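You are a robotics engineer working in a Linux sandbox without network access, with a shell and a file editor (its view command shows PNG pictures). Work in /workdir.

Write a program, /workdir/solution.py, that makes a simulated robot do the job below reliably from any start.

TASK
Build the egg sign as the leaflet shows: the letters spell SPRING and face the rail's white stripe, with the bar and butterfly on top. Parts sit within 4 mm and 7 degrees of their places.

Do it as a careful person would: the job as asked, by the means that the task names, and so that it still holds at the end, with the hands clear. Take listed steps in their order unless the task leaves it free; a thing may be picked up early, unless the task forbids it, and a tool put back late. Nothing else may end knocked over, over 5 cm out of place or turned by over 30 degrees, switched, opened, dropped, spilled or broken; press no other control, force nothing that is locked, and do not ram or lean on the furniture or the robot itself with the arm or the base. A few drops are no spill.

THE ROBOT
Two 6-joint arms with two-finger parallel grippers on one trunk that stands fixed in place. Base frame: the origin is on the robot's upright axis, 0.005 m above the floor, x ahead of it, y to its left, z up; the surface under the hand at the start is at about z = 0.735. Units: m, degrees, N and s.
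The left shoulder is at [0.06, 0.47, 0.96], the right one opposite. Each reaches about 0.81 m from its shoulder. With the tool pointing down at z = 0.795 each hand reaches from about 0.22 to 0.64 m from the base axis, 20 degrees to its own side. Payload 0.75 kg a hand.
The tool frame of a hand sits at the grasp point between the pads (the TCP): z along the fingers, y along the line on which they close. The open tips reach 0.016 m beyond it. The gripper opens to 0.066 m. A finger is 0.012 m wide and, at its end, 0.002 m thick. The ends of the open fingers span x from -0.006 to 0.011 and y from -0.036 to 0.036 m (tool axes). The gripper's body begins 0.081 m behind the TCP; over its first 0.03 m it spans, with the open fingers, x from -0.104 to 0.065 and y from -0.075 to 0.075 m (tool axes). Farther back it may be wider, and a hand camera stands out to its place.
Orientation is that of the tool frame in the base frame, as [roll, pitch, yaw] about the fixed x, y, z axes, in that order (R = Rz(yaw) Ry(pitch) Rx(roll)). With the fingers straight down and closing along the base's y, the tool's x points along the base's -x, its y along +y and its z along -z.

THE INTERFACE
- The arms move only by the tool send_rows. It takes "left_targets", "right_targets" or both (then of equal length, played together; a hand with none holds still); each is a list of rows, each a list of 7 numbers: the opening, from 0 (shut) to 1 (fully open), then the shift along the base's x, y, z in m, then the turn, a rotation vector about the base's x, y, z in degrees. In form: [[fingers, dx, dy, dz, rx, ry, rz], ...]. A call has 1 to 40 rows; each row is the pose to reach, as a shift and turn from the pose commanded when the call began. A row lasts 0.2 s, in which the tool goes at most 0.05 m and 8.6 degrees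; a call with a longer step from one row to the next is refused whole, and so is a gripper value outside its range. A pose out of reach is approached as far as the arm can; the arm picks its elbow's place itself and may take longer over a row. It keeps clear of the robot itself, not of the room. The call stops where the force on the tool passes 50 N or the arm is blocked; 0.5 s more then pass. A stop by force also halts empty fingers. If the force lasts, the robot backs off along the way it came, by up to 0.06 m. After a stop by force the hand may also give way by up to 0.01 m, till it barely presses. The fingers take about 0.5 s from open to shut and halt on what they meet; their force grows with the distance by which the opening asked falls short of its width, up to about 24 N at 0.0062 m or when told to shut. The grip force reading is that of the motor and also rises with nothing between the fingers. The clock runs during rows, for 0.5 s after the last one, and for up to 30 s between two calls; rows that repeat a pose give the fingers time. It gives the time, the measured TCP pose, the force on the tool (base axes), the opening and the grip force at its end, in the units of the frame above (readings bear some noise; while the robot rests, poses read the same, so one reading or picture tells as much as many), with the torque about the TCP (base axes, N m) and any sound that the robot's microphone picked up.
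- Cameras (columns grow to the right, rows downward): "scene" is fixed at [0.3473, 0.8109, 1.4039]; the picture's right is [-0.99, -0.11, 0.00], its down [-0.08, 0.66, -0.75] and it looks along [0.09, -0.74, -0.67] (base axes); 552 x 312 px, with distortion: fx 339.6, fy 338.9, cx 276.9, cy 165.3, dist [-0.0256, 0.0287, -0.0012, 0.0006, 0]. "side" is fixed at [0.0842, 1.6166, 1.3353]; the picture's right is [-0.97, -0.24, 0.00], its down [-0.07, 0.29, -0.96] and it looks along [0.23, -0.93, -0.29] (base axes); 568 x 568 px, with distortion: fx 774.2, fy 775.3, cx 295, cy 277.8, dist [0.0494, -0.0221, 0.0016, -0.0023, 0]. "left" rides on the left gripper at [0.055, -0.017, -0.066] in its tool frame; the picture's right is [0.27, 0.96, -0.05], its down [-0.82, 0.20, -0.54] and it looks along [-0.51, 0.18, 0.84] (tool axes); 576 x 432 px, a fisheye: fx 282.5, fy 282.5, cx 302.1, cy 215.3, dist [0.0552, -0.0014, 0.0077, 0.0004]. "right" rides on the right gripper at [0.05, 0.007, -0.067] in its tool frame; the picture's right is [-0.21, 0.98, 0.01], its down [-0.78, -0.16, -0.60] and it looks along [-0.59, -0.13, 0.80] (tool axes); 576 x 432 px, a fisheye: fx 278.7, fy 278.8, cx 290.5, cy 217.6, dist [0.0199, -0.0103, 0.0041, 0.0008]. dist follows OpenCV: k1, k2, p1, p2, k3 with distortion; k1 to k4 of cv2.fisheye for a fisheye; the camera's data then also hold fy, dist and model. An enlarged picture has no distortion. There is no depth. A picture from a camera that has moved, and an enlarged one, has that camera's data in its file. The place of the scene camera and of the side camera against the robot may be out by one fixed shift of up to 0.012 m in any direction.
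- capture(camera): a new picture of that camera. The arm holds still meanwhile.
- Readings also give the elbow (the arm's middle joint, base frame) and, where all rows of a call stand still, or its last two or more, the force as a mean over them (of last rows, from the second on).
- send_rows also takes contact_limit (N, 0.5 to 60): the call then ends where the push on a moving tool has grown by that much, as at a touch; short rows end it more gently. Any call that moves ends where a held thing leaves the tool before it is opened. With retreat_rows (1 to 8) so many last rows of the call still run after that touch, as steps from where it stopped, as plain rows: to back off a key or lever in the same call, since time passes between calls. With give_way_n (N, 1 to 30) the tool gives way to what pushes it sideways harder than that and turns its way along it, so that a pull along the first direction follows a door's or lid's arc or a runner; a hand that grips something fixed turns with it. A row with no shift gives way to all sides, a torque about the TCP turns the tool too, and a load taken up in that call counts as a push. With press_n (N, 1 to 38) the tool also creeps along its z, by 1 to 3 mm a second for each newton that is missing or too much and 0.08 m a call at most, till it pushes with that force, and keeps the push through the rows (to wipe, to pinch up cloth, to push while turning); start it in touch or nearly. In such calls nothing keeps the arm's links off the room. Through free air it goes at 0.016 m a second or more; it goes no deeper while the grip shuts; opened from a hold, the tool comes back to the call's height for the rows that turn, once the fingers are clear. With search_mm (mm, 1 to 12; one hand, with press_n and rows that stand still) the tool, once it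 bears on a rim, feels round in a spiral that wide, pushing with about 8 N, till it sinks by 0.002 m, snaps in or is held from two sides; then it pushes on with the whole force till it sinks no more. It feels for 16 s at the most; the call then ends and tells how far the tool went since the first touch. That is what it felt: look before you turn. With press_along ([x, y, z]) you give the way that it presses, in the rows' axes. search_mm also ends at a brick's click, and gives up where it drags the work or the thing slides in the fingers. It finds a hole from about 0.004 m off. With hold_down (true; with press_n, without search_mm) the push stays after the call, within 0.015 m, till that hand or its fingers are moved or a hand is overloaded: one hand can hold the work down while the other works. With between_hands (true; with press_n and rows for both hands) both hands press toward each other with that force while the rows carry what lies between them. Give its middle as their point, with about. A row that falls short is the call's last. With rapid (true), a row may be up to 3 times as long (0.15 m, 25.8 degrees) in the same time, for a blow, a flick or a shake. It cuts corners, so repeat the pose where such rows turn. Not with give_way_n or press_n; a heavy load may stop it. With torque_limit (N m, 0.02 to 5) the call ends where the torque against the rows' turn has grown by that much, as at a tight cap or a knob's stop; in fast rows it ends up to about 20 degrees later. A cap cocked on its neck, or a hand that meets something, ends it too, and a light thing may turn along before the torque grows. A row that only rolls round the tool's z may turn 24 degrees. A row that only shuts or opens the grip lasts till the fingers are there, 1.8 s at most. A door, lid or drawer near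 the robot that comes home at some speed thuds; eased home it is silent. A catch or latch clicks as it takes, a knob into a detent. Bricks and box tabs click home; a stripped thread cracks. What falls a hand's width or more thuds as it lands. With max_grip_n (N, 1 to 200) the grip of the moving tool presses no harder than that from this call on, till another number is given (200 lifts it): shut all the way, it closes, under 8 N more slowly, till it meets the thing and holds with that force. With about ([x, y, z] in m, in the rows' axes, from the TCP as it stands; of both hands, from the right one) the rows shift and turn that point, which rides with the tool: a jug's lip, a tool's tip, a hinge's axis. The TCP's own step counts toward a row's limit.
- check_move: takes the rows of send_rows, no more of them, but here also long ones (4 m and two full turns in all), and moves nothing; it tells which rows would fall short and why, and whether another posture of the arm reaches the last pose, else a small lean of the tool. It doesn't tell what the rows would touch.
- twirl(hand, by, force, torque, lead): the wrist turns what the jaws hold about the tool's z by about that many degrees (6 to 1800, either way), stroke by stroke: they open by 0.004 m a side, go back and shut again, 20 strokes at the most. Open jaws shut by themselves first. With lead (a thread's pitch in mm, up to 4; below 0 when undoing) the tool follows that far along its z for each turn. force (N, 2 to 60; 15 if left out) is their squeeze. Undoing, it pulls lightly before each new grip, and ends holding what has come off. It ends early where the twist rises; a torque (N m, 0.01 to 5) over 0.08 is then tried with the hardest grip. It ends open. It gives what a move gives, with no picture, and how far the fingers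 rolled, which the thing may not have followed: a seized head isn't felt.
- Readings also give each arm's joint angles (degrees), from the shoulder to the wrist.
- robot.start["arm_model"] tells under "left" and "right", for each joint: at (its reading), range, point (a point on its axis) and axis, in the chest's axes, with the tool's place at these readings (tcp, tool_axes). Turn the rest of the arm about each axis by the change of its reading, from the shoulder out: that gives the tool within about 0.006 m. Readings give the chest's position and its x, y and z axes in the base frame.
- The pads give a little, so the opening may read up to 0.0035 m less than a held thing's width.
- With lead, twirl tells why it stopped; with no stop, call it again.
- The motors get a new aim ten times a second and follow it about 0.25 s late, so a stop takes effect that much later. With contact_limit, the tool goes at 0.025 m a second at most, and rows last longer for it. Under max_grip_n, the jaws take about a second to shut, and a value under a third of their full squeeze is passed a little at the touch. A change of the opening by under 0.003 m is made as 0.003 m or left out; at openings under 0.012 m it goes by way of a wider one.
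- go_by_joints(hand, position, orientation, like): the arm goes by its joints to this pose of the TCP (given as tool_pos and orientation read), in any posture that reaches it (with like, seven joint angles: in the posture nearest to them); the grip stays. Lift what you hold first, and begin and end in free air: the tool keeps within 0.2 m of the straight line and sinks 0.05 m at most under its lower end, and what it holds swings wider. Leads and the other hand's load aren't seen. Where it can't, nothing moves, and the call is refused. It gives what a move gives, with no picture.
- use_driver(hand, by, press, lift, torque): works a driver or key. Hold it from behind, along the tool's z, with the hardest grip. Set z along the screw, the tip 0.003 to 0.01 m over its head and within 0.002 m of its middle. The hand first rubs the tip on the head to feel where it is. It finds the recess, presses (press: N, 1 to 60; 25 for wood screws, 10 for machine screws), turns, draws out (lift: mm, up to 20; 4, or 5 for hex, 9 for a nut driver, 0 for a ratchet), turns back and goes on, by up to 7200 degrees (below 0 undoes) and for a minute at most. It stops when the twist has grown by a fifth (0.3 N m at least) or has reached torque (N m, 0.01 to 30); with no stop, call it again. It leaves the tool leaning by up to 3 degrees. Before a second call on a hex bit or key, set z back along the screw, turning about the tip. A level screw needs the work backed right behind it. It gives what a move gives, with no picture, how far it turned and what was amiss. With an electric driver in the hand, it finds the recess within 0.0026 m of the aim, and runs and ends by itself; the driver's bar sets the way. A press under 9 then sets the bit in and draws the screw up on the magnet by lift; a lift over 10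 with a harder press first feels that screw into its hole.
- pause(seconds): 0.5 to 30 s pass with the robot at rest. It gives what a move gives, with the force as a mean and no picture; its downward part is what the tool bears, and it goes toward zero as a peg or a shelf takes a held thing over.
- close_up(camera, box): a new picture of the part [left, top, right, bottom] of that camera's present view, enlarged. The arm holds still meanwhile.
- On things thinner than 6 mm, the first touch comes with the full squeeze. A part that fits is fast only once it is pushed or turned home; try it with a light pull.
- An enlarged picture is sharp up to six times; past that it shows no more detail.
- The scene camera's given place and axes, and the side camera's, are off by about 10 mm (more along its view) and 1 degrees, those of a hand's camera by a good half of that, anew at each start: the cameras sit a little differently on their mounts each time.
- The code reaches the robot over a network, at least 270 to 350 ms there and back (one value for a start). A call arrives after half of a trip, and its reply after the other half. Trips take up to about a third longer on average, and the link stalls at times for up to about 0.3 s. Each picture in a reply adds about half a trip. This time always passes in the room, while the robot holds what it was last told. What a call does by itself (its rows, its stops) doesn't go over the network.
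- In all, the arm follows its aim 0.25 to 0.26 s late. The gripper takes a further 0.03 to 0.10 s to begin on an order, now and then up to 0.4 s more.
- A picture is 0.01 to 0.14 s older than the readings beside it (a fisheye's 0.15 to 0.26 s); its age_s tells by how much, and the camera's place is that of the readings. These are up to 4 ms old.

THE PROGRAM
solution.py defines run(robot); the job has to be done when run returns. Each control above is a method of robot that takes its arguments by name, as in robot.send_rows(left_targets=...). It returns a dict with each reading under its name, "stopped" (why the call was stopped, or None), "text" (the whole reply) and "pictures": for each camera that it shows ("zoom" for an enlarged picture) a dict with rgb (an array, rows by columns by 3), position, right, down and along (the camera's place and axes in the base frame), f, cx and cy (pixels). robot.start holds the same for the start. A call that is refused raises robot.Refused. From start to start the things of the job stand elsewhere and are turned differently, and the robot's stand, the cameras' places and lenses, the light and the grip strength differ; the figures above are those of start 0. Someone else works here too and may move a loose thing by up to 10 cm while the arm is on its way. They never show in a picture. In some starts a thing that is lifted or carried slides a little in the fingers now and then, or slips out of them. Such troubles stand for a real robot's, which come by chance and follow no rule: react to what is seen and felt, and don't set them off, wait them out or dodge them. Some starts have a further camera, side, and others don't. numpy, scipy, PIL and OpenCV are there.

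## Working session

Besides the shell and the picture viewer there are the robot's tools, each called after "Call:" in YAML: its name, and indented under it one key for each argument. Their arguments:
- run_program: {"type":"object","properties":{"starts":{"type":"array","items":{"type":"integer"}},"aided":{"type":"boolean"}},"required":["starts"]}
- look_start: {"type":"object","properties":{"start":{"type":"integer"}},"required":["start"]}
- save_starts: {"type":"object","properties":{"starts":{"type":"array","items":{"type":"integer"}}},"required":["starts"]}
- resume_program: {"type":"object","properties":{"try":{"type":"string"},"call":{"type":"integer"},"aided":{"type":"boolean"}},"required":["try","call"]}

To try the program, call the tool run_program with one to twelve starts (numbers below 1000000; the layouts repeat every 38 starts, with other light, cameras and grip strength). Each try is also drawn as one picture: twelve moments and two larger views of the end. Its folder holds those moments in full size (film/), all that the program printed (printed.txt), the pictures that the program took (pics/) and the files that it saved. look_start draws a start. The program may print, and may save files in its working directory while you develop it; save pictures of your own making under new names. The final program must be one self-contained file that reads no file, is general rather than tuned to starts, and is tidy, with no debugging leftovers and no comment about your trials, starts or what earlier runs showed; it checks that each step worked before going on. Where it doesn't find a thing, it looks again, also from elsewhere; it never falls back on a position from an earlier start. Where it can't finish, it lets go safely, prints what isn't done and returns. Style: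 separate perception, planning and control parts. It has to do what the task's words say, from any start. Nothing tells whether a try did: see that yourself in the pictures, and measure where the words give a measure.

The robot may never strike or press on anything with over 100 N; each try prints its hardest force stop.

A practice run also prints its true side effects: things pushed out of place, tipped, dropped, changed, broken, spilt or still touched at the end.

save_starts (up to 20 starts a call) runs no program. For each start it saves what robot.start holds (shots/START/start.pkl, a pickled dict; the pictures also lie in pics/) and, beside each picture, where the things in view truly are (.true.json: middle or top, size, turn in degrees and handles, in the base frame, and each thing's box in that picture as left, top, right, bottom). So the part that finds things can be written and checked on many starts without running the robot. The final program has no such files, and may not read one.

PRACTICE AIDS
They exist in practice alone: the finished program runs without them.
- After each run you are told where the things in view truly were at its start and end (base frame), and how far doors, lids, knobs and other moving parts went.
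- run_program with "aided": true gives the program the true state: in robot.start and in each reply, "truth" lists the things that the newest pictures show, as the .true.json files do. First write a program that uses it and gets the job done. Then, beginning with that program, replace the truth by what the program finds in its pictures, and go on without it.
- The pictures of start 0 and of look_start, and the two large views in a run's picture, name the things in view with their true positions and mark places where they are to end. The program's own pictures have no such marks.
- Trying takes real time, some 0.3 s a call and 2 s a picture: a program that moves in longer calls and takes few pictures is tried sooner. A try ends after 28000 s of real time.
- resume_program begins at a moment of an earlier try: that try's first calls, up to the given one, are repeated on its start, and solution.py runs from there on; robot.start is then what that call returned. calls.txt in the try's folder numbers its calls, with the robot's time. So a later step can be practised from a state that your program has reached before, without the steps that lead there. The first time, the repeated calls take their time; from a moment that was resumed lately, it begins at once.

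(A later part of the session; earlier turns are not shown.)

```bash
cd /workdir; wc -l src/* dev/*.py; cat src/a_head.py src/b_shapes.py
```

```text
   135 src/a_head.py
   329 src/b_shapes.py
   334 src/c_control.py
   354 src/d_fit.py
   308 src/e_see.py
   164 src/f_room.py
   216 src/g_plan.py
   211 src/h_task.py
   129 dev/bundle.py
    40 dev/ds.py
    30 dev/dv.py
     9 dev/ed.py
    16 dev/main1.py
    14 dev/mont.py
     5 dev/mv.py
    80 dev/rec.py
     3 dev/replay.py
    22 dev/t1.py
    15 dev/t10.py
    16 dev/t11.py
    12 dev/t12.py
    29 dev/t2.py
    17 dev/t3.py
    12 dev/t4.py
    10 dev/t5.py
    18 dev/t6.py
    15 dev/t7.py
    14 dev/t8.py
    12 dev/t9.py
    15 dev/tab.py
    25 dev/top.py
    24 dev/tw.py
     3 dev/v1.py
    10 dev/v2.py
     6 dev/v3.py
     7 dev/v4.py
    10 dev/v5.py
    16 dev/v6.py
    13 dev/v7.py
    69 dev/xl.py
  2767 total
"""Builds the egg sign: six letter eggs and two spindles in the rail, then the bar and the butterfly.

The file has five parts:
  geometry    poses and the shapes of the kit and of the hand
  control     the arms: kinematics, friction compensation, moves
  perception  fits the shapes to the edges in the pictures, which also calibrates the arms
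  planning    grasps, viewpoints and where to slide the work so that it can be reached
  task        the steps of the leaflet, each one checked by looking
Lengths are in metres and angles in radians.
"""
import functools
import itertools
from dataclasses import dataclass, replace

import cv2
import numpy as np
from scipy import ndimage
from scipy.optimize import linear_sum_assignment
from scipy.spatial import ConvexHull
from scipy.spatial.distance import cdist
from scipy.spatial.transform import Rotation

MM = 0.001
DEG = np.pi / 180
X, Y, Z = np.eye(3)


class Trouble(Exception):
    """A step did not work."""


# ====================================================================== geometry: poses

def pose(rotation=None, position=(0, 0, 0)):
    result = np.eye(4)
    if rotation is not None:
        result[:3, :3] = rotation
    result[:3, 3] = position
    return result


def shift(x=0.0, y=0.0, z=0.0):
    return pose(None, (x, y, z))


def turn(vector):
    return pose(cv2.Rodrigues(np.array(vector, float))[0])


def flat_pose(x, y, yaw, z=0.0):
    return shift(x, y, z) @ turn(Z * yaw)


def from_twist(twist):
    return pose(cv2.Rodrigues(np.array(twist[3:], float))[0], twist[:3])


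def inverse(T):
    return np.linalg.inv(T)


def carry(T, points):
    return np.asarray(points, float) @ T[:3, :3].T + T[:3, 3]


def rotation_vector(R):
    return Rotation.from_matrix(R[..., :3, :3]).as_rotvec()


def difference(goal, now):
    """The shift and the turn, in the outer axes, that lead from one pose to the other."""
    return np.r_[goal[:3, 3] - now[:3, 3], rotation_vector(goal[:3, :3] @ now[:3, :3].T)]


def moved(T, step):
    return pose(turn(step[3:])[:3, :3] @ T[:3, :3], T[:3, 3] + step[:3])


def between(start, end, fraction):
    return moved(start, difference(end, start) * fraction)


def yaw_of(T):
    return np.arctan2(T[1, 0], T[0, 0])


def wrap(angle):
    return (angle + np.pi) % (2 * np.pi) - np.pi


def norm(vectors):
    return np.linalg.norm(vectors, axis=-1)


def unit(vectors):
    vectors = np.asarray(vectors, float)
    return vectors / np.maximum(norm(vectors), 1e-12)[..., None]


def spreads(mm, degrees):
    return np.r_[np.ones(3) * mm * MM, np.ones(3) * degrees * DEG]


class Numbers:
    """An array that perception may adjust."""

    def __init__(self, values):
        self.state = np.array(values, float)

    def step_from(self, state, step):
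        self.state = state + step


class Frame:
    """A pose that perception may adjust. Its state is relative to the parent on which it rides."""

    def __init__(self, state=None, parent=None):
        self.state = np.eye(4) if state is None else state
        self.parent = parent

    @property
    def pose(self):
        return self.state if self.parent is None else self.parent.pose @ self.state

    @property
    def position(self):
        return self.pose[:3, 3]

    def put(self, T, parent=None):
        self.parent = parent
        self.state = T if parent is None else inverse(parent.pose) @ T

    def step_from(self, state, step):
        self.state = state @ from_twist(step)


# ====================================================================== geometry: shapes
# The kit is drawn in millimetres at its nominal size; its true scale is measured at each start.
# An upright part has its origin in the middle of the shoulder on which it stands. The rail's
# stripe and an egg's letter lie toward -y.

WORD = 'SPRING'
RAIL_SIZE = np.array([340.0, 75.0, 26.0])
SLOT_XS = (np.arange(6) - 2.5) * 47.0
SLOT_SIZE = (17.2, 8.2)
HOLE_X = 156.0
HOLE_RADIUS = 4.5
STRIPE = (0.0, -31.0, 320.0, 4.2)
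BAR_SIZE = np.array([336.0, 24.0, 14.0])
BAR_SLOT_SIZE = (11.0, 8.0)
SPINDLE_HEIGHT = 88.0
PEG = 20.0
PLATE = 8.0
LETTER_BOARD_SIZE = (220.0, 270.0)
RIDGE_YS = (-70.0, 50.0)
RIDGE_SIZE = (210.0, 30.0, 25.0)
EGG_SEATS = [(x, y, RIDGE_SIZE[2]) for y in RIDGE_YS for x in (-74.0, 0.0, 74.0)]
SPINDLE_BOARD_SIZE = (140.0, 350.0)
SPINDLE_SEATS = [(35.0, -110.0, 31.0), (35.0, -20.0, 31.0)]
BUTTERFLY_SEAT = (35.0, 80.0, 31.0)


def rectangle(x, y, length, width):
    return np.array([(-1, -1), (1, -1), (1, 1), (-1, 1)]) * (length / 2, width / 2) + (x, y)


def ellipse(x, y, a, b=None, slant=0.0, corners=20):
    t = np.arange(corners) * 2 * np.pi / corners
    points = np.c_[a * np.cos(t), (b or a) * np.sin(t)]
    return points @ turn(Z * slant)[:2, :2].T + (x, y)


def level(outline, z):
    return np.insert(outline, 2, z, axis=1)


def upright(outline, y):
    return np.insert(outline, 1, y, axis=1)


def prism(outline, bottom, top):
    return np.r_[level(outline, bottom), level(outline, top)]


def slab(outline, thickness):
    return np.r_[upright(outline, -thickness / 2), upright(outline, thickness / 2)]


def box(xs, ys, zs):
    return np.array(list(itertools.product(xs, ys, zs)), float)


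def tab(length, width, depth, chamfer=1.5):
    return np.r_[prism(rectangle(0, 0, length, width), chamfer - depth, 0),
                 level(rectangle(0, 0, length - 2 * chamfer, width - 2 * chamfer), -depth)]


class Shape:
    """Convex pieces, balls and marks, which together tell what edges a camera sees.
    `strip` is a narrow strip of paint along x, as its y and width; seen from afar its edges blur away."""

    def __init__(self):
        self.pieces = []
        self.balls = []
        self.lines = []
        self.strip = None
        self._table = None

    def add_piece(self, corners, paint, foot=True):
        """Without a paint the piece only hides things; without a foot its lowest edges are left out."""
        corners = np.asarray(corners, float)
        hull = ConvexHull(corners)
        middle = (corners.min(0) + corners.max(0)) / 2
        self.pieces.append((np.unique(hull.equations.round(5), axis=0), middle,
                            norm(corners - middle).max(), corners[hull.vertices]))
        if paint is None:
            return
        for face, neighbours in enumerate(hull.neighbors):
            for opposite, other in enumerate(neighbours):
                first, second = hull.equations[[face, other], :3]
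                a, b = corners[np.delete(hull.simplices[face], opposite)]
                at_foot = max(a[2], b[2]) < corners[:, 2].min() + 1e-6
                if other < face or first @ second > 0.99999 or (at_foot and not foot):
                    continue
                self.lines.append((a, b, first, second, unit(first + second), False, 0, paint))

    def add_ball(self, centre, radius, paint):
        self.balls.append((np.array(centre, float), radius, paint))

    def add_mark(self, outline, normal, ground, shade):
        """A hole (shade -1) or a light patch (shade +1) in a face whose paint is `ground`."""
        for a, b in zip(outline, np.roll(outline, -1, axis=0)):
            inward = unit(outline.mean(0) - (a + b) / 2)
            self.lines.append((a, b, normal, normal, inward, True, shade, ground))

    @property
    def paint(self):
        return self.lines[0][-1]

    def corners(self):
        return np.vstack([piece[3] for piece in self.pieces])

    def core(self):
        """Points well inside the shape, at which its paint shows."""
        low, high = self.corners.min(0), self.corners.max(0)
        points = np.random.default_rng(0).uniform(np.r_[low[:2], max(low[2], 0)], high, (4000, 3))
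        return points[self.clearance(points) < -3][:60]

    def edges(self, eye, spacing):
        """Points on the edges that face the eye: place, direction, side away from the paint, shade, paint."""
        if self._table is None:
            self._table = [np.array(column) for column in zip(*self.lines)]
        a, b, first, second, away, marked, shade, paint = self._table
        sight = unit(eye - (a + b) / 2)
        facing = np.c_[(sight * first).sum(1), (sight * second).sum(1)]
        shown = (facing.prod(1) < 0) | (marked & (facing.min(1) > 0.15))
        if self.strip is not None:
            y, width = self.strip
            shown &= (np.abs((a + b)[:, 1] / 2 - y) > 0.6 * width) | (width * facing.max(1) > 0.8 * spacing * norm(eye))
        angle = norm(unit(a - eye) - unit(b - eye))
        counts = np.diff(np.floor(np.r_[0, np.cumsum(shown * angle / spacing)] + 0.5)).astype(int)
        counts = np.where(counts > 12, 12 + (counts - 12) // 3, counts)
        line = np.repeat(np.arange(len(a)), counts)
        along = (np.arange(len(line)) - (np.cumsum(counts) - counts)[line] + 1) / (counts[line] + 1)
        found = [(a[line] + (b - a)[line] * along[:, None], unit(b - a)[line], away[line], shade[line], paint[line])]
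        for centre, radius, ball_paint in self.balls:
            distance = max(norm(eye - centre), 1.01 * radius)
            axis = unit(eye - centre)
            count = int(np.clip(2 * np.pi * radius / distance / spacing, 8, 40))
            t = np.arange(count)[:, None] * 2 * np.pi / count
            across = unit(np.cross(axis, Z + 0.01 * X))
            out = np.cos(t) * across + np.sin(t) * np.cross(axis, across)
            rim = centre + axis * radius ** 2 / distance + out * radius * np.sqrt(1 - (radius / distance) ** 2)
            found.append((rim, np.cross(axis, out), out, np.zeros(count, int), np.full(count, ball_paint)))
        return [np.concatenate(column) for column in zip(*found)]

    def hides(self, eye, points, margin):
        """Which points lie behind or in the shape, grown by the margin."""
        rays = points - eye
        lengths = np.maximum((rays ** 2).sum(1), 1e-12)

        def passes(centre, radius):
            nearest = np.clip(rays @ (centre - eye) / lengths, 0, 1)
            return norm(eye + rays * nearest[:, None] - centre) < radius + margin

        hidden = np.zeros(len(points), bool)
        for centre, radius, _ in self.balls:
            hidden |= passes(centre, radius)
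        for planes, middle, radius, _ in self.pieces:
            near = np.flatnonzero(passes(middle, radius) & ~hidden)
            if len(near):
                slope = rays[near] @ planes[:, :3].T
                slope[np.abs(slope) < 1e-12] = 1e-12
                meets = (margin - planes[:, 3] - planes[:, :3] @ eye) / slope
                enter = np.where(slope < 0, meets, 0).max(1)
                leave = np.where(slope > 0, meets, 1).min(1)
                hidden[near] = np.maximum(enter, 0) < np.minimum(leave, 1)
        return hidden

    def clearance(self, points):
        """About how far each point lies outside the shape."""
        gaps = [(points @ planes[:, :3].T + planes[:, 3]).max(-1) for planes, *_ in self.pieces]
        gaps += [norm(points - centre) - radius for centre, radius, _ in self.balls]
        return np.min(gaps, axis=0)


def rail_shape():
    shape = Shape()
    top = RAIL_SIZE[2]
    shape.add_piece(prism(rectangle(0, 0, *RAIL_SIZE[:2]), 0, top), 'brown', foot=False)
    for x in SLOT_XS:
        shape.add_mark(level(rectangle(x, 0, *SLOT_SIZE), top), Z, 'brown', -1)
    for x in (-HOLE_X, HOLE_X):
        shape.add_mark(level(ellipse(x, 0, HOLE_RADIUS), top), Z, 'brown', -1)
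    shape.add_mark(level(rectangle(*STRIPE), top + 0.7), Z, 'brown', 1)
    strip = (RAIL_SIZE[1] - STRIPE[3]) / 2 + STRIPE[1]
    shape.strip = (strip - RAIL_SIZE[1]) / 2, strip
    return shape


def bar_shape():
    shape = Shape()
    half = BAR_SIZE[2] / 2
    shape.add_piece(prism(rectangle(0, 0, *BAR_SIZE[:2]), -half, half), 'brown')
    for side, x in itertools.product((-1, 1), (-HOLE_X, HOLE_X)):
        shape.add_mark(level(ellipse(x, 0, HOLE_RADIUS), side * half), side * Z, 'brown', -1)
    shape.add_mark(level(rectangle(0, 0, *BAR_SLOT_SIZE), half), Z, 'brown', -1)
    return shape


def letter_board_shape():
    shape = Shape()
    shape.add_piece(prism(rectangle(0, 0, *LETTER_BOARD_SIZE), 0, PLATE), 'pine')
    for y in RIDGE_YS:
        shape.add_piece(prism(rectangle(0, y, *RIDGE_SIZE[:2]), PLATE, RIDGE_SIZE[2]), None)
    return shape


def spindle_board_shape():
    shape = Shape()
    shape.add_piece(prism(rectangle(0, 0, *SPINDLE_BOARD_SIZE), 0, PLATE), 'pine')
    for (x, y, z), width in zip(SPINDLE_SEATS + [BUTTERFLY_SEAT], (40, 40, 34)):
        shape.add_piece(prism(rectangle(x, y, 40, width), PLATE, z), None)
    return shape


def egg_shape(paint):
    shape = Shape()
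    first = np.arcsin(-25.5 / 29.7)
    t = np.linspace(first, np.pi - first, 33)
    shape.add_piece(slab(np.c_[21 * np.cos(t) * (1 - 0.165 * np.sin(t)), 25.5 + 29.7 * np.sin(t)], 8.3), paint)
    shape.add_piece(tab(16, 7, 14), 'pine')
    return shape


def spindle_shape():
    shape = Shape()
    top = SPINDLE_HEIGHT
    for bottom in (0, top - 14):
        shape.add_piece(prism(ellipse(0, 0, 8), bottom, bottom + 14), 'white')
    for bead in range(4):
        shape.add_ball((0, 0, top / 2 + (bead - 1.5) * 14.8), 8.4, 'white')
    peg, tip = ellipse(0, 0, 4.0, corners=16), ellipse(0, 0, 2.4, corners=16)
    shape.add_piece(np.r_[prism(peg, 2 - PEG, 0), level(tip, -PEG)], 'pine')
    shape.add_piece(np.r_[prism(peg, top, top + PEG - 2), level(tip, top + PEG)], 'pine')
    return shape


def butterfly_shape():
    shape = Shape()
    for side in (-1, 1):
        shape.add_piece(slab(ellipse(side * 15, 31.3, 12, 17, -side * 33 * DEG, 28), 7.7), 'pink')
        shape.add_piece(slab(ellipse(side * 13, 12.5, 9), 7.7), 'pink')
        for face in (-1, 1):
            shape.add_mark(upright(ellipse(side * 17, 34, 4.6, 6.5), face * 3.9), face * Y, 'pink', 0)
    shape.add_piece(slab(rectangle(0, 18, 14, 36), 8), None)
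    shape.add_piece(tab(10, 7, 10), 'pine')
    return shape


# The hand is drawn in its tool frame. A finger's sections are (z, least x, most x, inner y, outer y).
FINGER_END = [(16.0, -1.3, 8.7, 0.0, 1.6), (-15.0, -12.4, 14.8, 3.0, 15.5)]
FINGER_ROOT = [(-15.0, -12.4, 14.8, 3.0, 15.5), (-42.0, -26.0, 29.0, 5.0, 29.0), (-56.0, -29.0, 31.0, 5.0, 32.0),
               (-81.0, -24.0, 24.0, 5.0, 30.0)]


def finger_shape(side):
    shape = Shape()
    for sections, paint in ((FINGER_END, 'black'), (FINGER_ROOT, None)):
        corners = [box((x0, x1), (side * y0, side * y1), [z]) for z, x0, x1, y0, y1 in sections]
        shape.add_piece(np.vstack(corners), paint, foot=False)
    return shape


def palm_shape():
    shape = Shape()
    shape.add_piece(box((-30, 30), (-75, 75), (-125, -81)), None)
    shape.add_piece(box((-104, 65), (-25, 25), (-150, -81)), None)
    shape.add_piece(prism(ellipse(0, 0, 48, corners=8), -245, -120), None)
    return shape


def link_shape():
    shape = Shape()
    shape.add_piece(prism(ellipse(0, 0, 50, corners=8), -40, 320), None)
    return shape


def camera_shape():
    shape = Shape()
    shape.add_piece(box((-11, 11), (-11, 11), (-24, -2)), None)
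    return shape


TRUE_SIZE = Numbers([1.0])


class Body(Frame):
    def __init__(self, name, shape, scale=TRUE_SIZE, state=None, parent=None):
        super().__init__(state, parent)
        self.name, self.shape, self.scale = name, shape, scale
        self.paints = {}

    @property
    def carrier(self):
        """The body in whose seat this one stands."""
        return self.parent.body if isinstance(self.parent, Seat) else None

    def rides_on(self, body):
        return self is body or (self.carrier is not None and self.carrier.rides_on(body))

    @property
    def mm(self):
        """The length of one millimetre of the drawing."""
        return self.scale.state[0] * MM

    @property
    def drawing(self):
        """Carries points of the drawing into the base frame."""
        return self.pose * [self.mm, self.mm, self.mm, 1]

    def point(self, x=0.0, y=0.0, z=0.0):
        return carry(self.drawing, (x, y, z))

    @property
    def corners(self):
        return carry(self.drawing, self.shape.corners)

    def clearance(self, points):
        return self.shape.clearance(carry(inverse(self.drawing), points)) * self.mm


class Seat:
    """A place on a body at which a part can stand."""

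    def __init__(self, body, place):
        self.body, self.place = body, np.array(place, float)

    @property
    def pose(self):
        return self.body.pose @ shift(*(self.place * self.body.mm))
```

```bash
cd /workdir; cat src/c_control.py
```

```text
# ====================================================================== control

def about_y(angle):
    c, s, o = np.cos(angle), np.sin(angle), np.zeros_like(angle)
    return np.stack([c, o, s, o, o + 1, o, -s, o, c], -1).reshape(*np.shape(angle), 3, 3)


def about_z(angle):
    c, s, o = np.cos(angle), np.sin(angle), np.zeros_like(angle)
    return np.stack([c, -s, o, s, c, o, o, o, o + 1], -1).reshape(*np.shape(angle), 3, 3)


def poses(rotations, positions):
    result = np.zeros(np.broadcast_shapes(rotations.shape[:-2], np.shape(positions)[:-1]) + (4, 4))
    result[..., :3, :3], result[..., :3, 3], result[..., 3, 3] = rotations, positions, 1
    return result


class Kinematics:
    """An arm with a ball wrist. Its angles: swing, shoulder, elbow, forearm roll, wrist bend, tool roll.
    All methods take whole arrays of angles or poses."""

    def __init__(self, model, chest):
        used = [0, 1, 3, 4, 5, 6]
        points = carry(chest, np.array(model['point'])[used])
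        tool = chest @ pose(Rotation.from_matrix(np.transpose(model['tool_axes'])).as_matrix(), model['tcp'])
        self.shoulder = points[1]
        self.upper, self.fore = norm(points[2] - points[1]), norm(points[4] - points[2])
        self.hand = norm(tool[:3, 3] - points[4])
        angles = self.solve(tool)[0]
        signs = np.sign((self.axes(angles) * (np.array(model['axis'])[used] @ chest[:3, :3].T)).sum(1))
        travel = (np.array(model['range'])[used] - np.array(model['at'])[used, None]) * DEG
        self.low, self.high = np.sort(angles[:, None] + signs[:, None] * travel, axis=1).T
        self.low[4] = 8 * DEG

    def axes(self, q):
        swing = about_z(q[0])
        forearm = swing @ about_y(q[1] + q[2]) @ about_z(q[3])
        return np.array([Z, swing[:, 1], swing[:, 1], forearm[:, 2], forearm[:, 1], (forearm @ about_y(q[4]))[:, 2]])

    def links(self, q):
        """The elbow's place, the wrist's place and the tool's pose."""
        swing = about_z(q[..., 0])
        forearm = swing @ about_y(q[..., 1] + q[..., 2])
        elbow = self.shoulder + self.upper * (swing @ about_y(q[..., 1]))[..., 2]
        wrist = elbow + self.fore * forearm[..., 2]
        tool = forearm @ about_z(q[..., 3]) @ about_y(q[..., 4]) @ about_z(q[..., 5])
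        return elbow, wrist, poses(tool, wrist + self.hand * tool[..., 2])

    def tool(self, q):
        return self.links(q)[2]

    def wrist_offset(self, tool):
        return tool[..., :3, 3] - self.hand * tool[..., :3, 2] - self.shoulder

    def solve(self, tool):
        """The angles, and by how much the arm could still stretch."""
        wrist = self.wrist_offset(tool)
        span = norm(wrist)
        elbow = np.arccos(np.clip((span ** 2 - self.upper ** 2 - self.fore ** 2) / (2 * self.upper * self.fore), -1, 1))
        shoulder = (np.arctan2(norm(wrist[..., :2]), wrist[..., 2])
                    - np.arctan2(self.fore * np.sin(elbow), self.upper + self.fore * np.cos(elbow)))
        swing = np.arctan2(wrist[..., 1], wrist[..., 0])
        rest = np.swapaxes(about_z(swing) @ about_y(shoulder + elbow), -1, -2) @ tool[..., :3, :3]
        angles = [swing, shoulder, elbow, np.arctan2(rest[..., 1, 2], rest[..., 0, 2]),
                  np.arccos(np.clip(rest[..., 2, 2], -1, 1)), np.arctan2(rest[..., 2, 1], -rest[..., 2, 0])]
        return np.stack(angles, -1), self.upper + self.fore - span


def tool_down(heading, lean=0.0, roll=0.0):
    """The camera looks toward the heading; with a lean the fingers point that way too."""
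    return turn(Z * heading) @ turn(X * roll) @ turn(Y * (np.pi - lean))


FULL_OPENING = 66 * MM
FINGERS = {side: finger_shape(side) for side in (-1, 1)}
PALM = palm_shape()
CAMERA = camera_shape()
LINK = link_shape()


def camera_pose(picture):
    axes = np.array([picture['right'], picture['down'], picture['along']], float).T
    return pose(Rotation.from_matrix(axes).as_matrix(), picture['position'])


class Stance(Frame):
    """Where the tool truly is at one reading of the joints; its state takes up the reading's noise."""

    def __init__(self, arm):
        super().__init__()
        self.arm, self.angles, self.opening = arm, arm.angles, arm.opening
        self.load = arm.load(self.angles)
        self.camera = Rider(arm.mount, self)
        self.fingers = [Body('finger', shape, state=shift(y=side * self.opening / 2), parent=self)
                        for side, shape in FINGERS.items()]
        self.bodies = self.fingers + [Body('palm', PALM, parent=self), Body('camera', CAMERA, parent=self.camera)]
        swing, shoulder, elbow = self.angles[:3]
        for origin, slope in ((arm.kinematics.shoulder, shoulder), (arm.kinematics.links(self.angles)[0], shoulder + elbow)):
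            self.bodies.append(Body('link', LINK, state=pose(about_z(swing) @ about_y(slope), origin)))
        self._errors = None

    @property
    def pose(self):
        errors = self.arm.errors.state
        if errors is not self._errors:
            self._errors = errors
            self._tool = self.arm.kinematics.tool(self.angles + errors[:6] + errors[6:] * self.load)
        return self._tool @ self.state


class Rider(Frame):
    """A shared frame, such as a camera's mount, riding on one stance."""

    def __init__(self, frame, parent):
        super().__init__(None, parent)
        self.frame = frame

    @property
    def pose(self):
        return self.parent.pose @ self.frame.state


class Friction:
    """Tells how far each joint comes to rest from its command: it sags under its load and sticks within a band.
    The terms (offset, sag per load, band, band per load) are learnt from the moves, by a Kalman filter to each joint."""

    TERMS = np.array([(0, 0, 0.4, 0), (0, 1.5, 0.1, 0.7), (0, 0.8, 0.15, 0), (0, 0.6, 0.12, 0), (0, 0.4, 0.04, 0),
                      (0, 0, 0.24, 0)]) * DEG
    SCATTER = np.array([0.09, 0.14, 0.2, 0.15, 0.24, 0.2]) * DEG

    def __init__(self):
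        self.terms = self.TERMS.copy()
        self.covariance = np.tile(np.diag((np.array([0.15, 0.4, 0.15, 0.15]) * DEG) ** 2), (6, 1, 1))

    @staticmethod
    def factors(load, heading):
        return np.c_[np.ones(6), load, -heading, -heading * np.abs(load)]

    def lag(self, load, heading):
        return (self.terms * self.factors(load, heading)).sum(1)

    def learn(self, load, heading, lag, travel):
        drift = np.diag((np.array([0.05, 0, 0.03, 0]) * DEG) ** 2)
        for joint in np.flatnonzero(heading):
            factors = self.factors(load, heading)[joint]
            covariance = self.covariance[joint] + drift * min(0.15 + travel[joint] / (5 * DEG), 1)
            gain = covariance @ factors / (factors @ covariance @ factors + self.SCATTER[joint] ** 2)
            self.terms[joint] += gain * np.clip(lag[joint] - self.terms[joint] @ factors, -0.7 * DEG, 0.7 * DEG)
            self.covariance[joint] = covariance - np.outer(gain, factors @ covariance)


class Arm:
    """Moves one arm. Goals are true poses: `errors` holds each joint's offset and sag against its reading,
    which perception estimates."""

    def __init__(self, robot, side):
        start = robot.start
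        self.robot, self.side = robot, side
        self.sign = 1 if side == 'left' else -1
        chest = pose(np.transpose(start['chest axes']), start['chest position'])
        self.kinematics = Kinematics(start['arm_model'][side], chest)
        self.errors = Numbers(np.zeros(12))
        self.mount = Frame(inverse(self.read_pose(start)) @ camera_pose(start['pictures'][side]))
        self.tool = Frame()
        self.angles = self.joint_readings = self.opening = None
        self.take_reading(start)
        self.command = self.angles
        self.fingers = min(self.opening / FULL_OPENING, 1.0)
        self.command_known = False
        self.friction = Friction()
        self.heading = np.zeros(6)
        self.other = None
        self.held = None

    # ---- readings

    def read_pose(self, reply):
        rotation = Rotation.from_euler('xyz', reply[self.side + '_orientation'], degrees=True)
        return pose(rotation.as_matrix(), reply[self.side + '_tool_pos'])

    def take_reading(self, reply):
        self.angles = self.kinematics.solve(self.read_pose(reply))[0]
        self.joint_readings = list(reply[self.side + '_joint angles'])
        self.opening = reply[self.side + '_opening']
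        self.tool.parent = Stance(self)

    @property
    def stance(self):
        return self.tool.parent

    def load(self, q):
        """The pull of gravity on each joint, as a share of its greatest."""
        elbow, wrist, tool = self.kinematics.links(q)
        origins = np.array([wrist, self.kinematics.shoulder, elbow, wrist, wrist, wrist])
        moments = -np.cross(self.kinematics.axes(q), wrist + 0.08 * tool[:3, 2] - origins)[:, 2]
        return moments / [1, 0.6, 0.38, 0.08, 0.08, 1]

    def true_angles(self):
        return self.angles + self.errors.state[:6] + self.errors.state[6:] * self.stance.load

    def as_read(self, true):
        read = true - self.errors.state[:6]
        return read - self.errors.state[6:] * self.load(read)

    def spare_reach(self, tool):
        """How much farther the arm could stretch at these true poses; negative where they can't be had."""
        q, spare = self.kinematics.solve(tool)
        q = q - self.errors.state[:6]
        inside = ((q > self.kinematics.low + 3 * DEG) & (q < self.kinematics.high - 3 * DEG)).all(-1)
        return np.where(inside | (spare < 2 * MM), spare - 2 * MM, -1.0)

    # ---- rows

    def synchronise(self):
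        """Rows count from the commanded pose, which can't be read; a move by joints, in free air, sets it."""
        command = self.angles - self.friction.lag(self.stance.load, np.zeros(6))
        tool = self.kinematics.tool(command)
        orientation = Rotation.from_matrix(tool[:3, :3]).as_euler('xyz', degrees=True)
        self.take_reading(self.robot.go_by_joints(hand=self.side, position=tool[:3, 3].tolist(),
                                                  orientation=orientation.tolist(), like=self.joint_readings))
        self.command, self.command_known = command, True

    def send(self, commands, fingers=None):
        """Plays joint commands, one to a row."""
        self.fingers = self.fingers if fingers is None else float(np.clip(fingers, 0, 1))
        commands = np.clip(commands, np.maximum(self.kinematics.low, [-9, -9, 6 * DEG, -9, -9, -9]),
                           self.kinematics.high - 0.5 * DEG)
        points = np.r_[[self.command], commands]
        tools = self.kinematics.tool(points)
        sizes = [max(norm(step[:3]) / 0.046, norm(step[3:]) / (8 * DEG)) for step in map(difference, tools[1:], tools)]
        commands = np.vstack([np.linspace(a, b, int(size) + 2)[1:] for a, b, size in zip(points, commands, sizes)])
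        while len(commands):
            origin = self.kinematics.tool(self.command)
            steps = np.array([difference(T, origin) for T in self.kinematics.tool(commands[:40])])
            count = int(np.argmax(np.r_[norm(steps[:, 3:]) > 140 * DEG, True]))
            rows = np.c_[np.full(count, self.fingers), steps[:count, :3], steps[:count, 3:] / DEG]
            reply = self.robot.send_rows(**{self.side + '_targets': rows.tolist()})
            self.command, commands = commands[count - 1], commands[count:]
            self.take_reading(reply)
            if reply['stopped'] or np.abs(self.command - self.angles).max() > 12 * DEG:
                self.command, self.command_known = self.angles, False
                raise Trouble('the %s arm was stopped: %s' % (self.side, reply['stopped'] or 'it fell short'))

    def follow(self, path, free=True, shake=0.0):
        """Leads the joints' readings along a path, with the friction made up for. Moves in free air teach it."""
        commands, farthest = [], self.angles
        heading, lag = np.zeros(6), self.angles - self.command
        for q in path:
            turns = (np.abs(q - farthest) > 0.03 * DEG) & (np.sign(q - farthest) != heading)
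            heading = np.where(turns, np.sign(q - farthest), heading)
            farthest = np.where((q - farthest) * heading > 0, q, farthest)
            lag = np.where(heading == 0, lag, self.friction.lag(self.load(q), heading))
            commands.append(q - lag)
        travel = np.abs(path[-1] - self.angles)
        self.send(np.array(commands) + shake)
        if free:
            self.friction.learn(self.stance.load, heading, self.angles - self.command, travel)
        self.heading = np.where(heading == 0, self.heading, heading)

    def glide(self, waypoints, speed=1.0, free=True):
        """Goes through waypoints, given as true joint angles, easing in and out."""
        points = np.array([self.angles] + [self.as_read(q) for q in waypoints])
        tools = self.kinematics.tool(points)
        steps = np.array([difference(b, a) for a, b in zip(tools, tools[1:])])
        work = np.max([norm(steps[:, :3]) / (0.035 * speed), norm(steps[:, 3:]) / (7 * DEG * min(2 * speed, 1)),
                       np.abs(np.diff(points, axis=0)).max(1) / (9 * DEG)], axis=0)
        work = np.r_[0, np.cumsum(work + 1e-6)]
        ramp = int(np.clip(2 + 1.5 * np.sqrt(work[-1]), 2, 5))
        count = int(np.ceil(work[-1])) + ramp
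        pace = np.minimum(np.minimum(np.arange(1, count + 1) / 3, (np.arange(count, 0, -1) / (ramp + 1)) ** 1.5), 1)
        while pace.sum() < work[-1]:
            pace = np.insert(pace, pace.argmax(), 1)
        done = np.cumsum(pace) / pace.sum() * work[-1]
        self.follow(np.array([np.interp(done, work, column) for column in points.T]).T, free)

    # ---- moves of the tool

    def joint_path(self, tools):
        q, spare = self.kinematics.solve(np.array(tools))
        if spare.min() < 0 or np.abs(np.diff(np.r_[[self.true_angles()], q], axis=0)).max() > 60 * DEG:
            raise Trouble('the %s arm cannot reach there' % self.side)
        return q

    def move_straight(self, *goals, speed=0.3, free=True):
        tools = [self.tool.pose]
        for goal in goals:
            start = tools[-1]
            step = difference(goal, start)
            count = int(max(norm(step[:3]) / (8 * MM), norm(step[3:]) / (4 * DEG))) + 1
            tools += [between(start, goal, k / count) for k in range(1, count + 1)]
        self.glide(self.joint_path(tools[1:]), speed, free)

    def wiggle(self, goal, point, radius, rows=12):
        """Brings a point of the tool frame over its goal and presses it down there, circling by the wrist."""
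        start = self.tool.pose
        rise = self.miss(goal, point)[2]
        shares = np.arange(1, rows + 1) / rows
        tools = [shift(z=rise * share) @ between(start, shift(z=-rise) @ goal, min(4 * share, 1)) for share in shares]
        phases = np.arange(rows) * 2 * np.pi / 5
        circles = radius * np.c_[np.cos(phases), np.sin(phases)] * np.minimum(3 * (1 - shares), 1)[:, None]
        wrist = self.effects(point)[[0, 1, 5], 3:] * [[1], [1], [0.15]]
        shake = np.c_[np.zeros((rows, 3)), circles @ np.linalg.pinv(wrist, 0.05)[:, :2].T]
        self.follow([self.as_read(q) for q in self.joint_path(tools)], False, shake)

    def miss(self, goal, point):
        """How far a point of the tool frame and the tool's turn are from where the goal has them."""
        return np.r_[carry(goal, point) - carry(self.tool.pose, point), difference(goal, self.tool.pose)[3:]]

    def effects(self, point):
        """How a point of the tool frame and the tool's turn change with each joint."""
        q = self.true_angles()
        elbow, wrist, tool = self.kinematics.links(q)
        axes = self.kinematics.axes(q)
        origins = np.array([self.kinematics.shoulder] * 2 + [elbow] + [wrist] * 3)
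        return np.c_[np.cross(axes, carry(tool, point) - origins), axes].T

    def settle(self, goal, point, mm, degrees, tries):
        """Corrects the pose until the point is within these tolerances of its goal."""
        for _ in range(tries):
            if (np.abs(self.miss(goal, point)) < spreads(mm, degrees)).all():
                break
            step = self.as_read(self.joint_path([goal])[0]) - self.angles
            self.follow([self.angles + step * share for share in (0.5, 0.9, 1)])

    def relax(self):
        """Takes the push out of the arm where it stands."""
        ends = np.sort([self.friction.lag(self.stance.load, np.full(6, side)) for side in (-0.6, 0.6)], axis=0)
        self.send(np.linspace(self.command, self.angles - np.clip(self.angles - self.command, *ends), 3)[1:])

    def set_fingers(self, opening):
        self.send(np.array([self.command] * 3), opening / FULL_OPENING)
```

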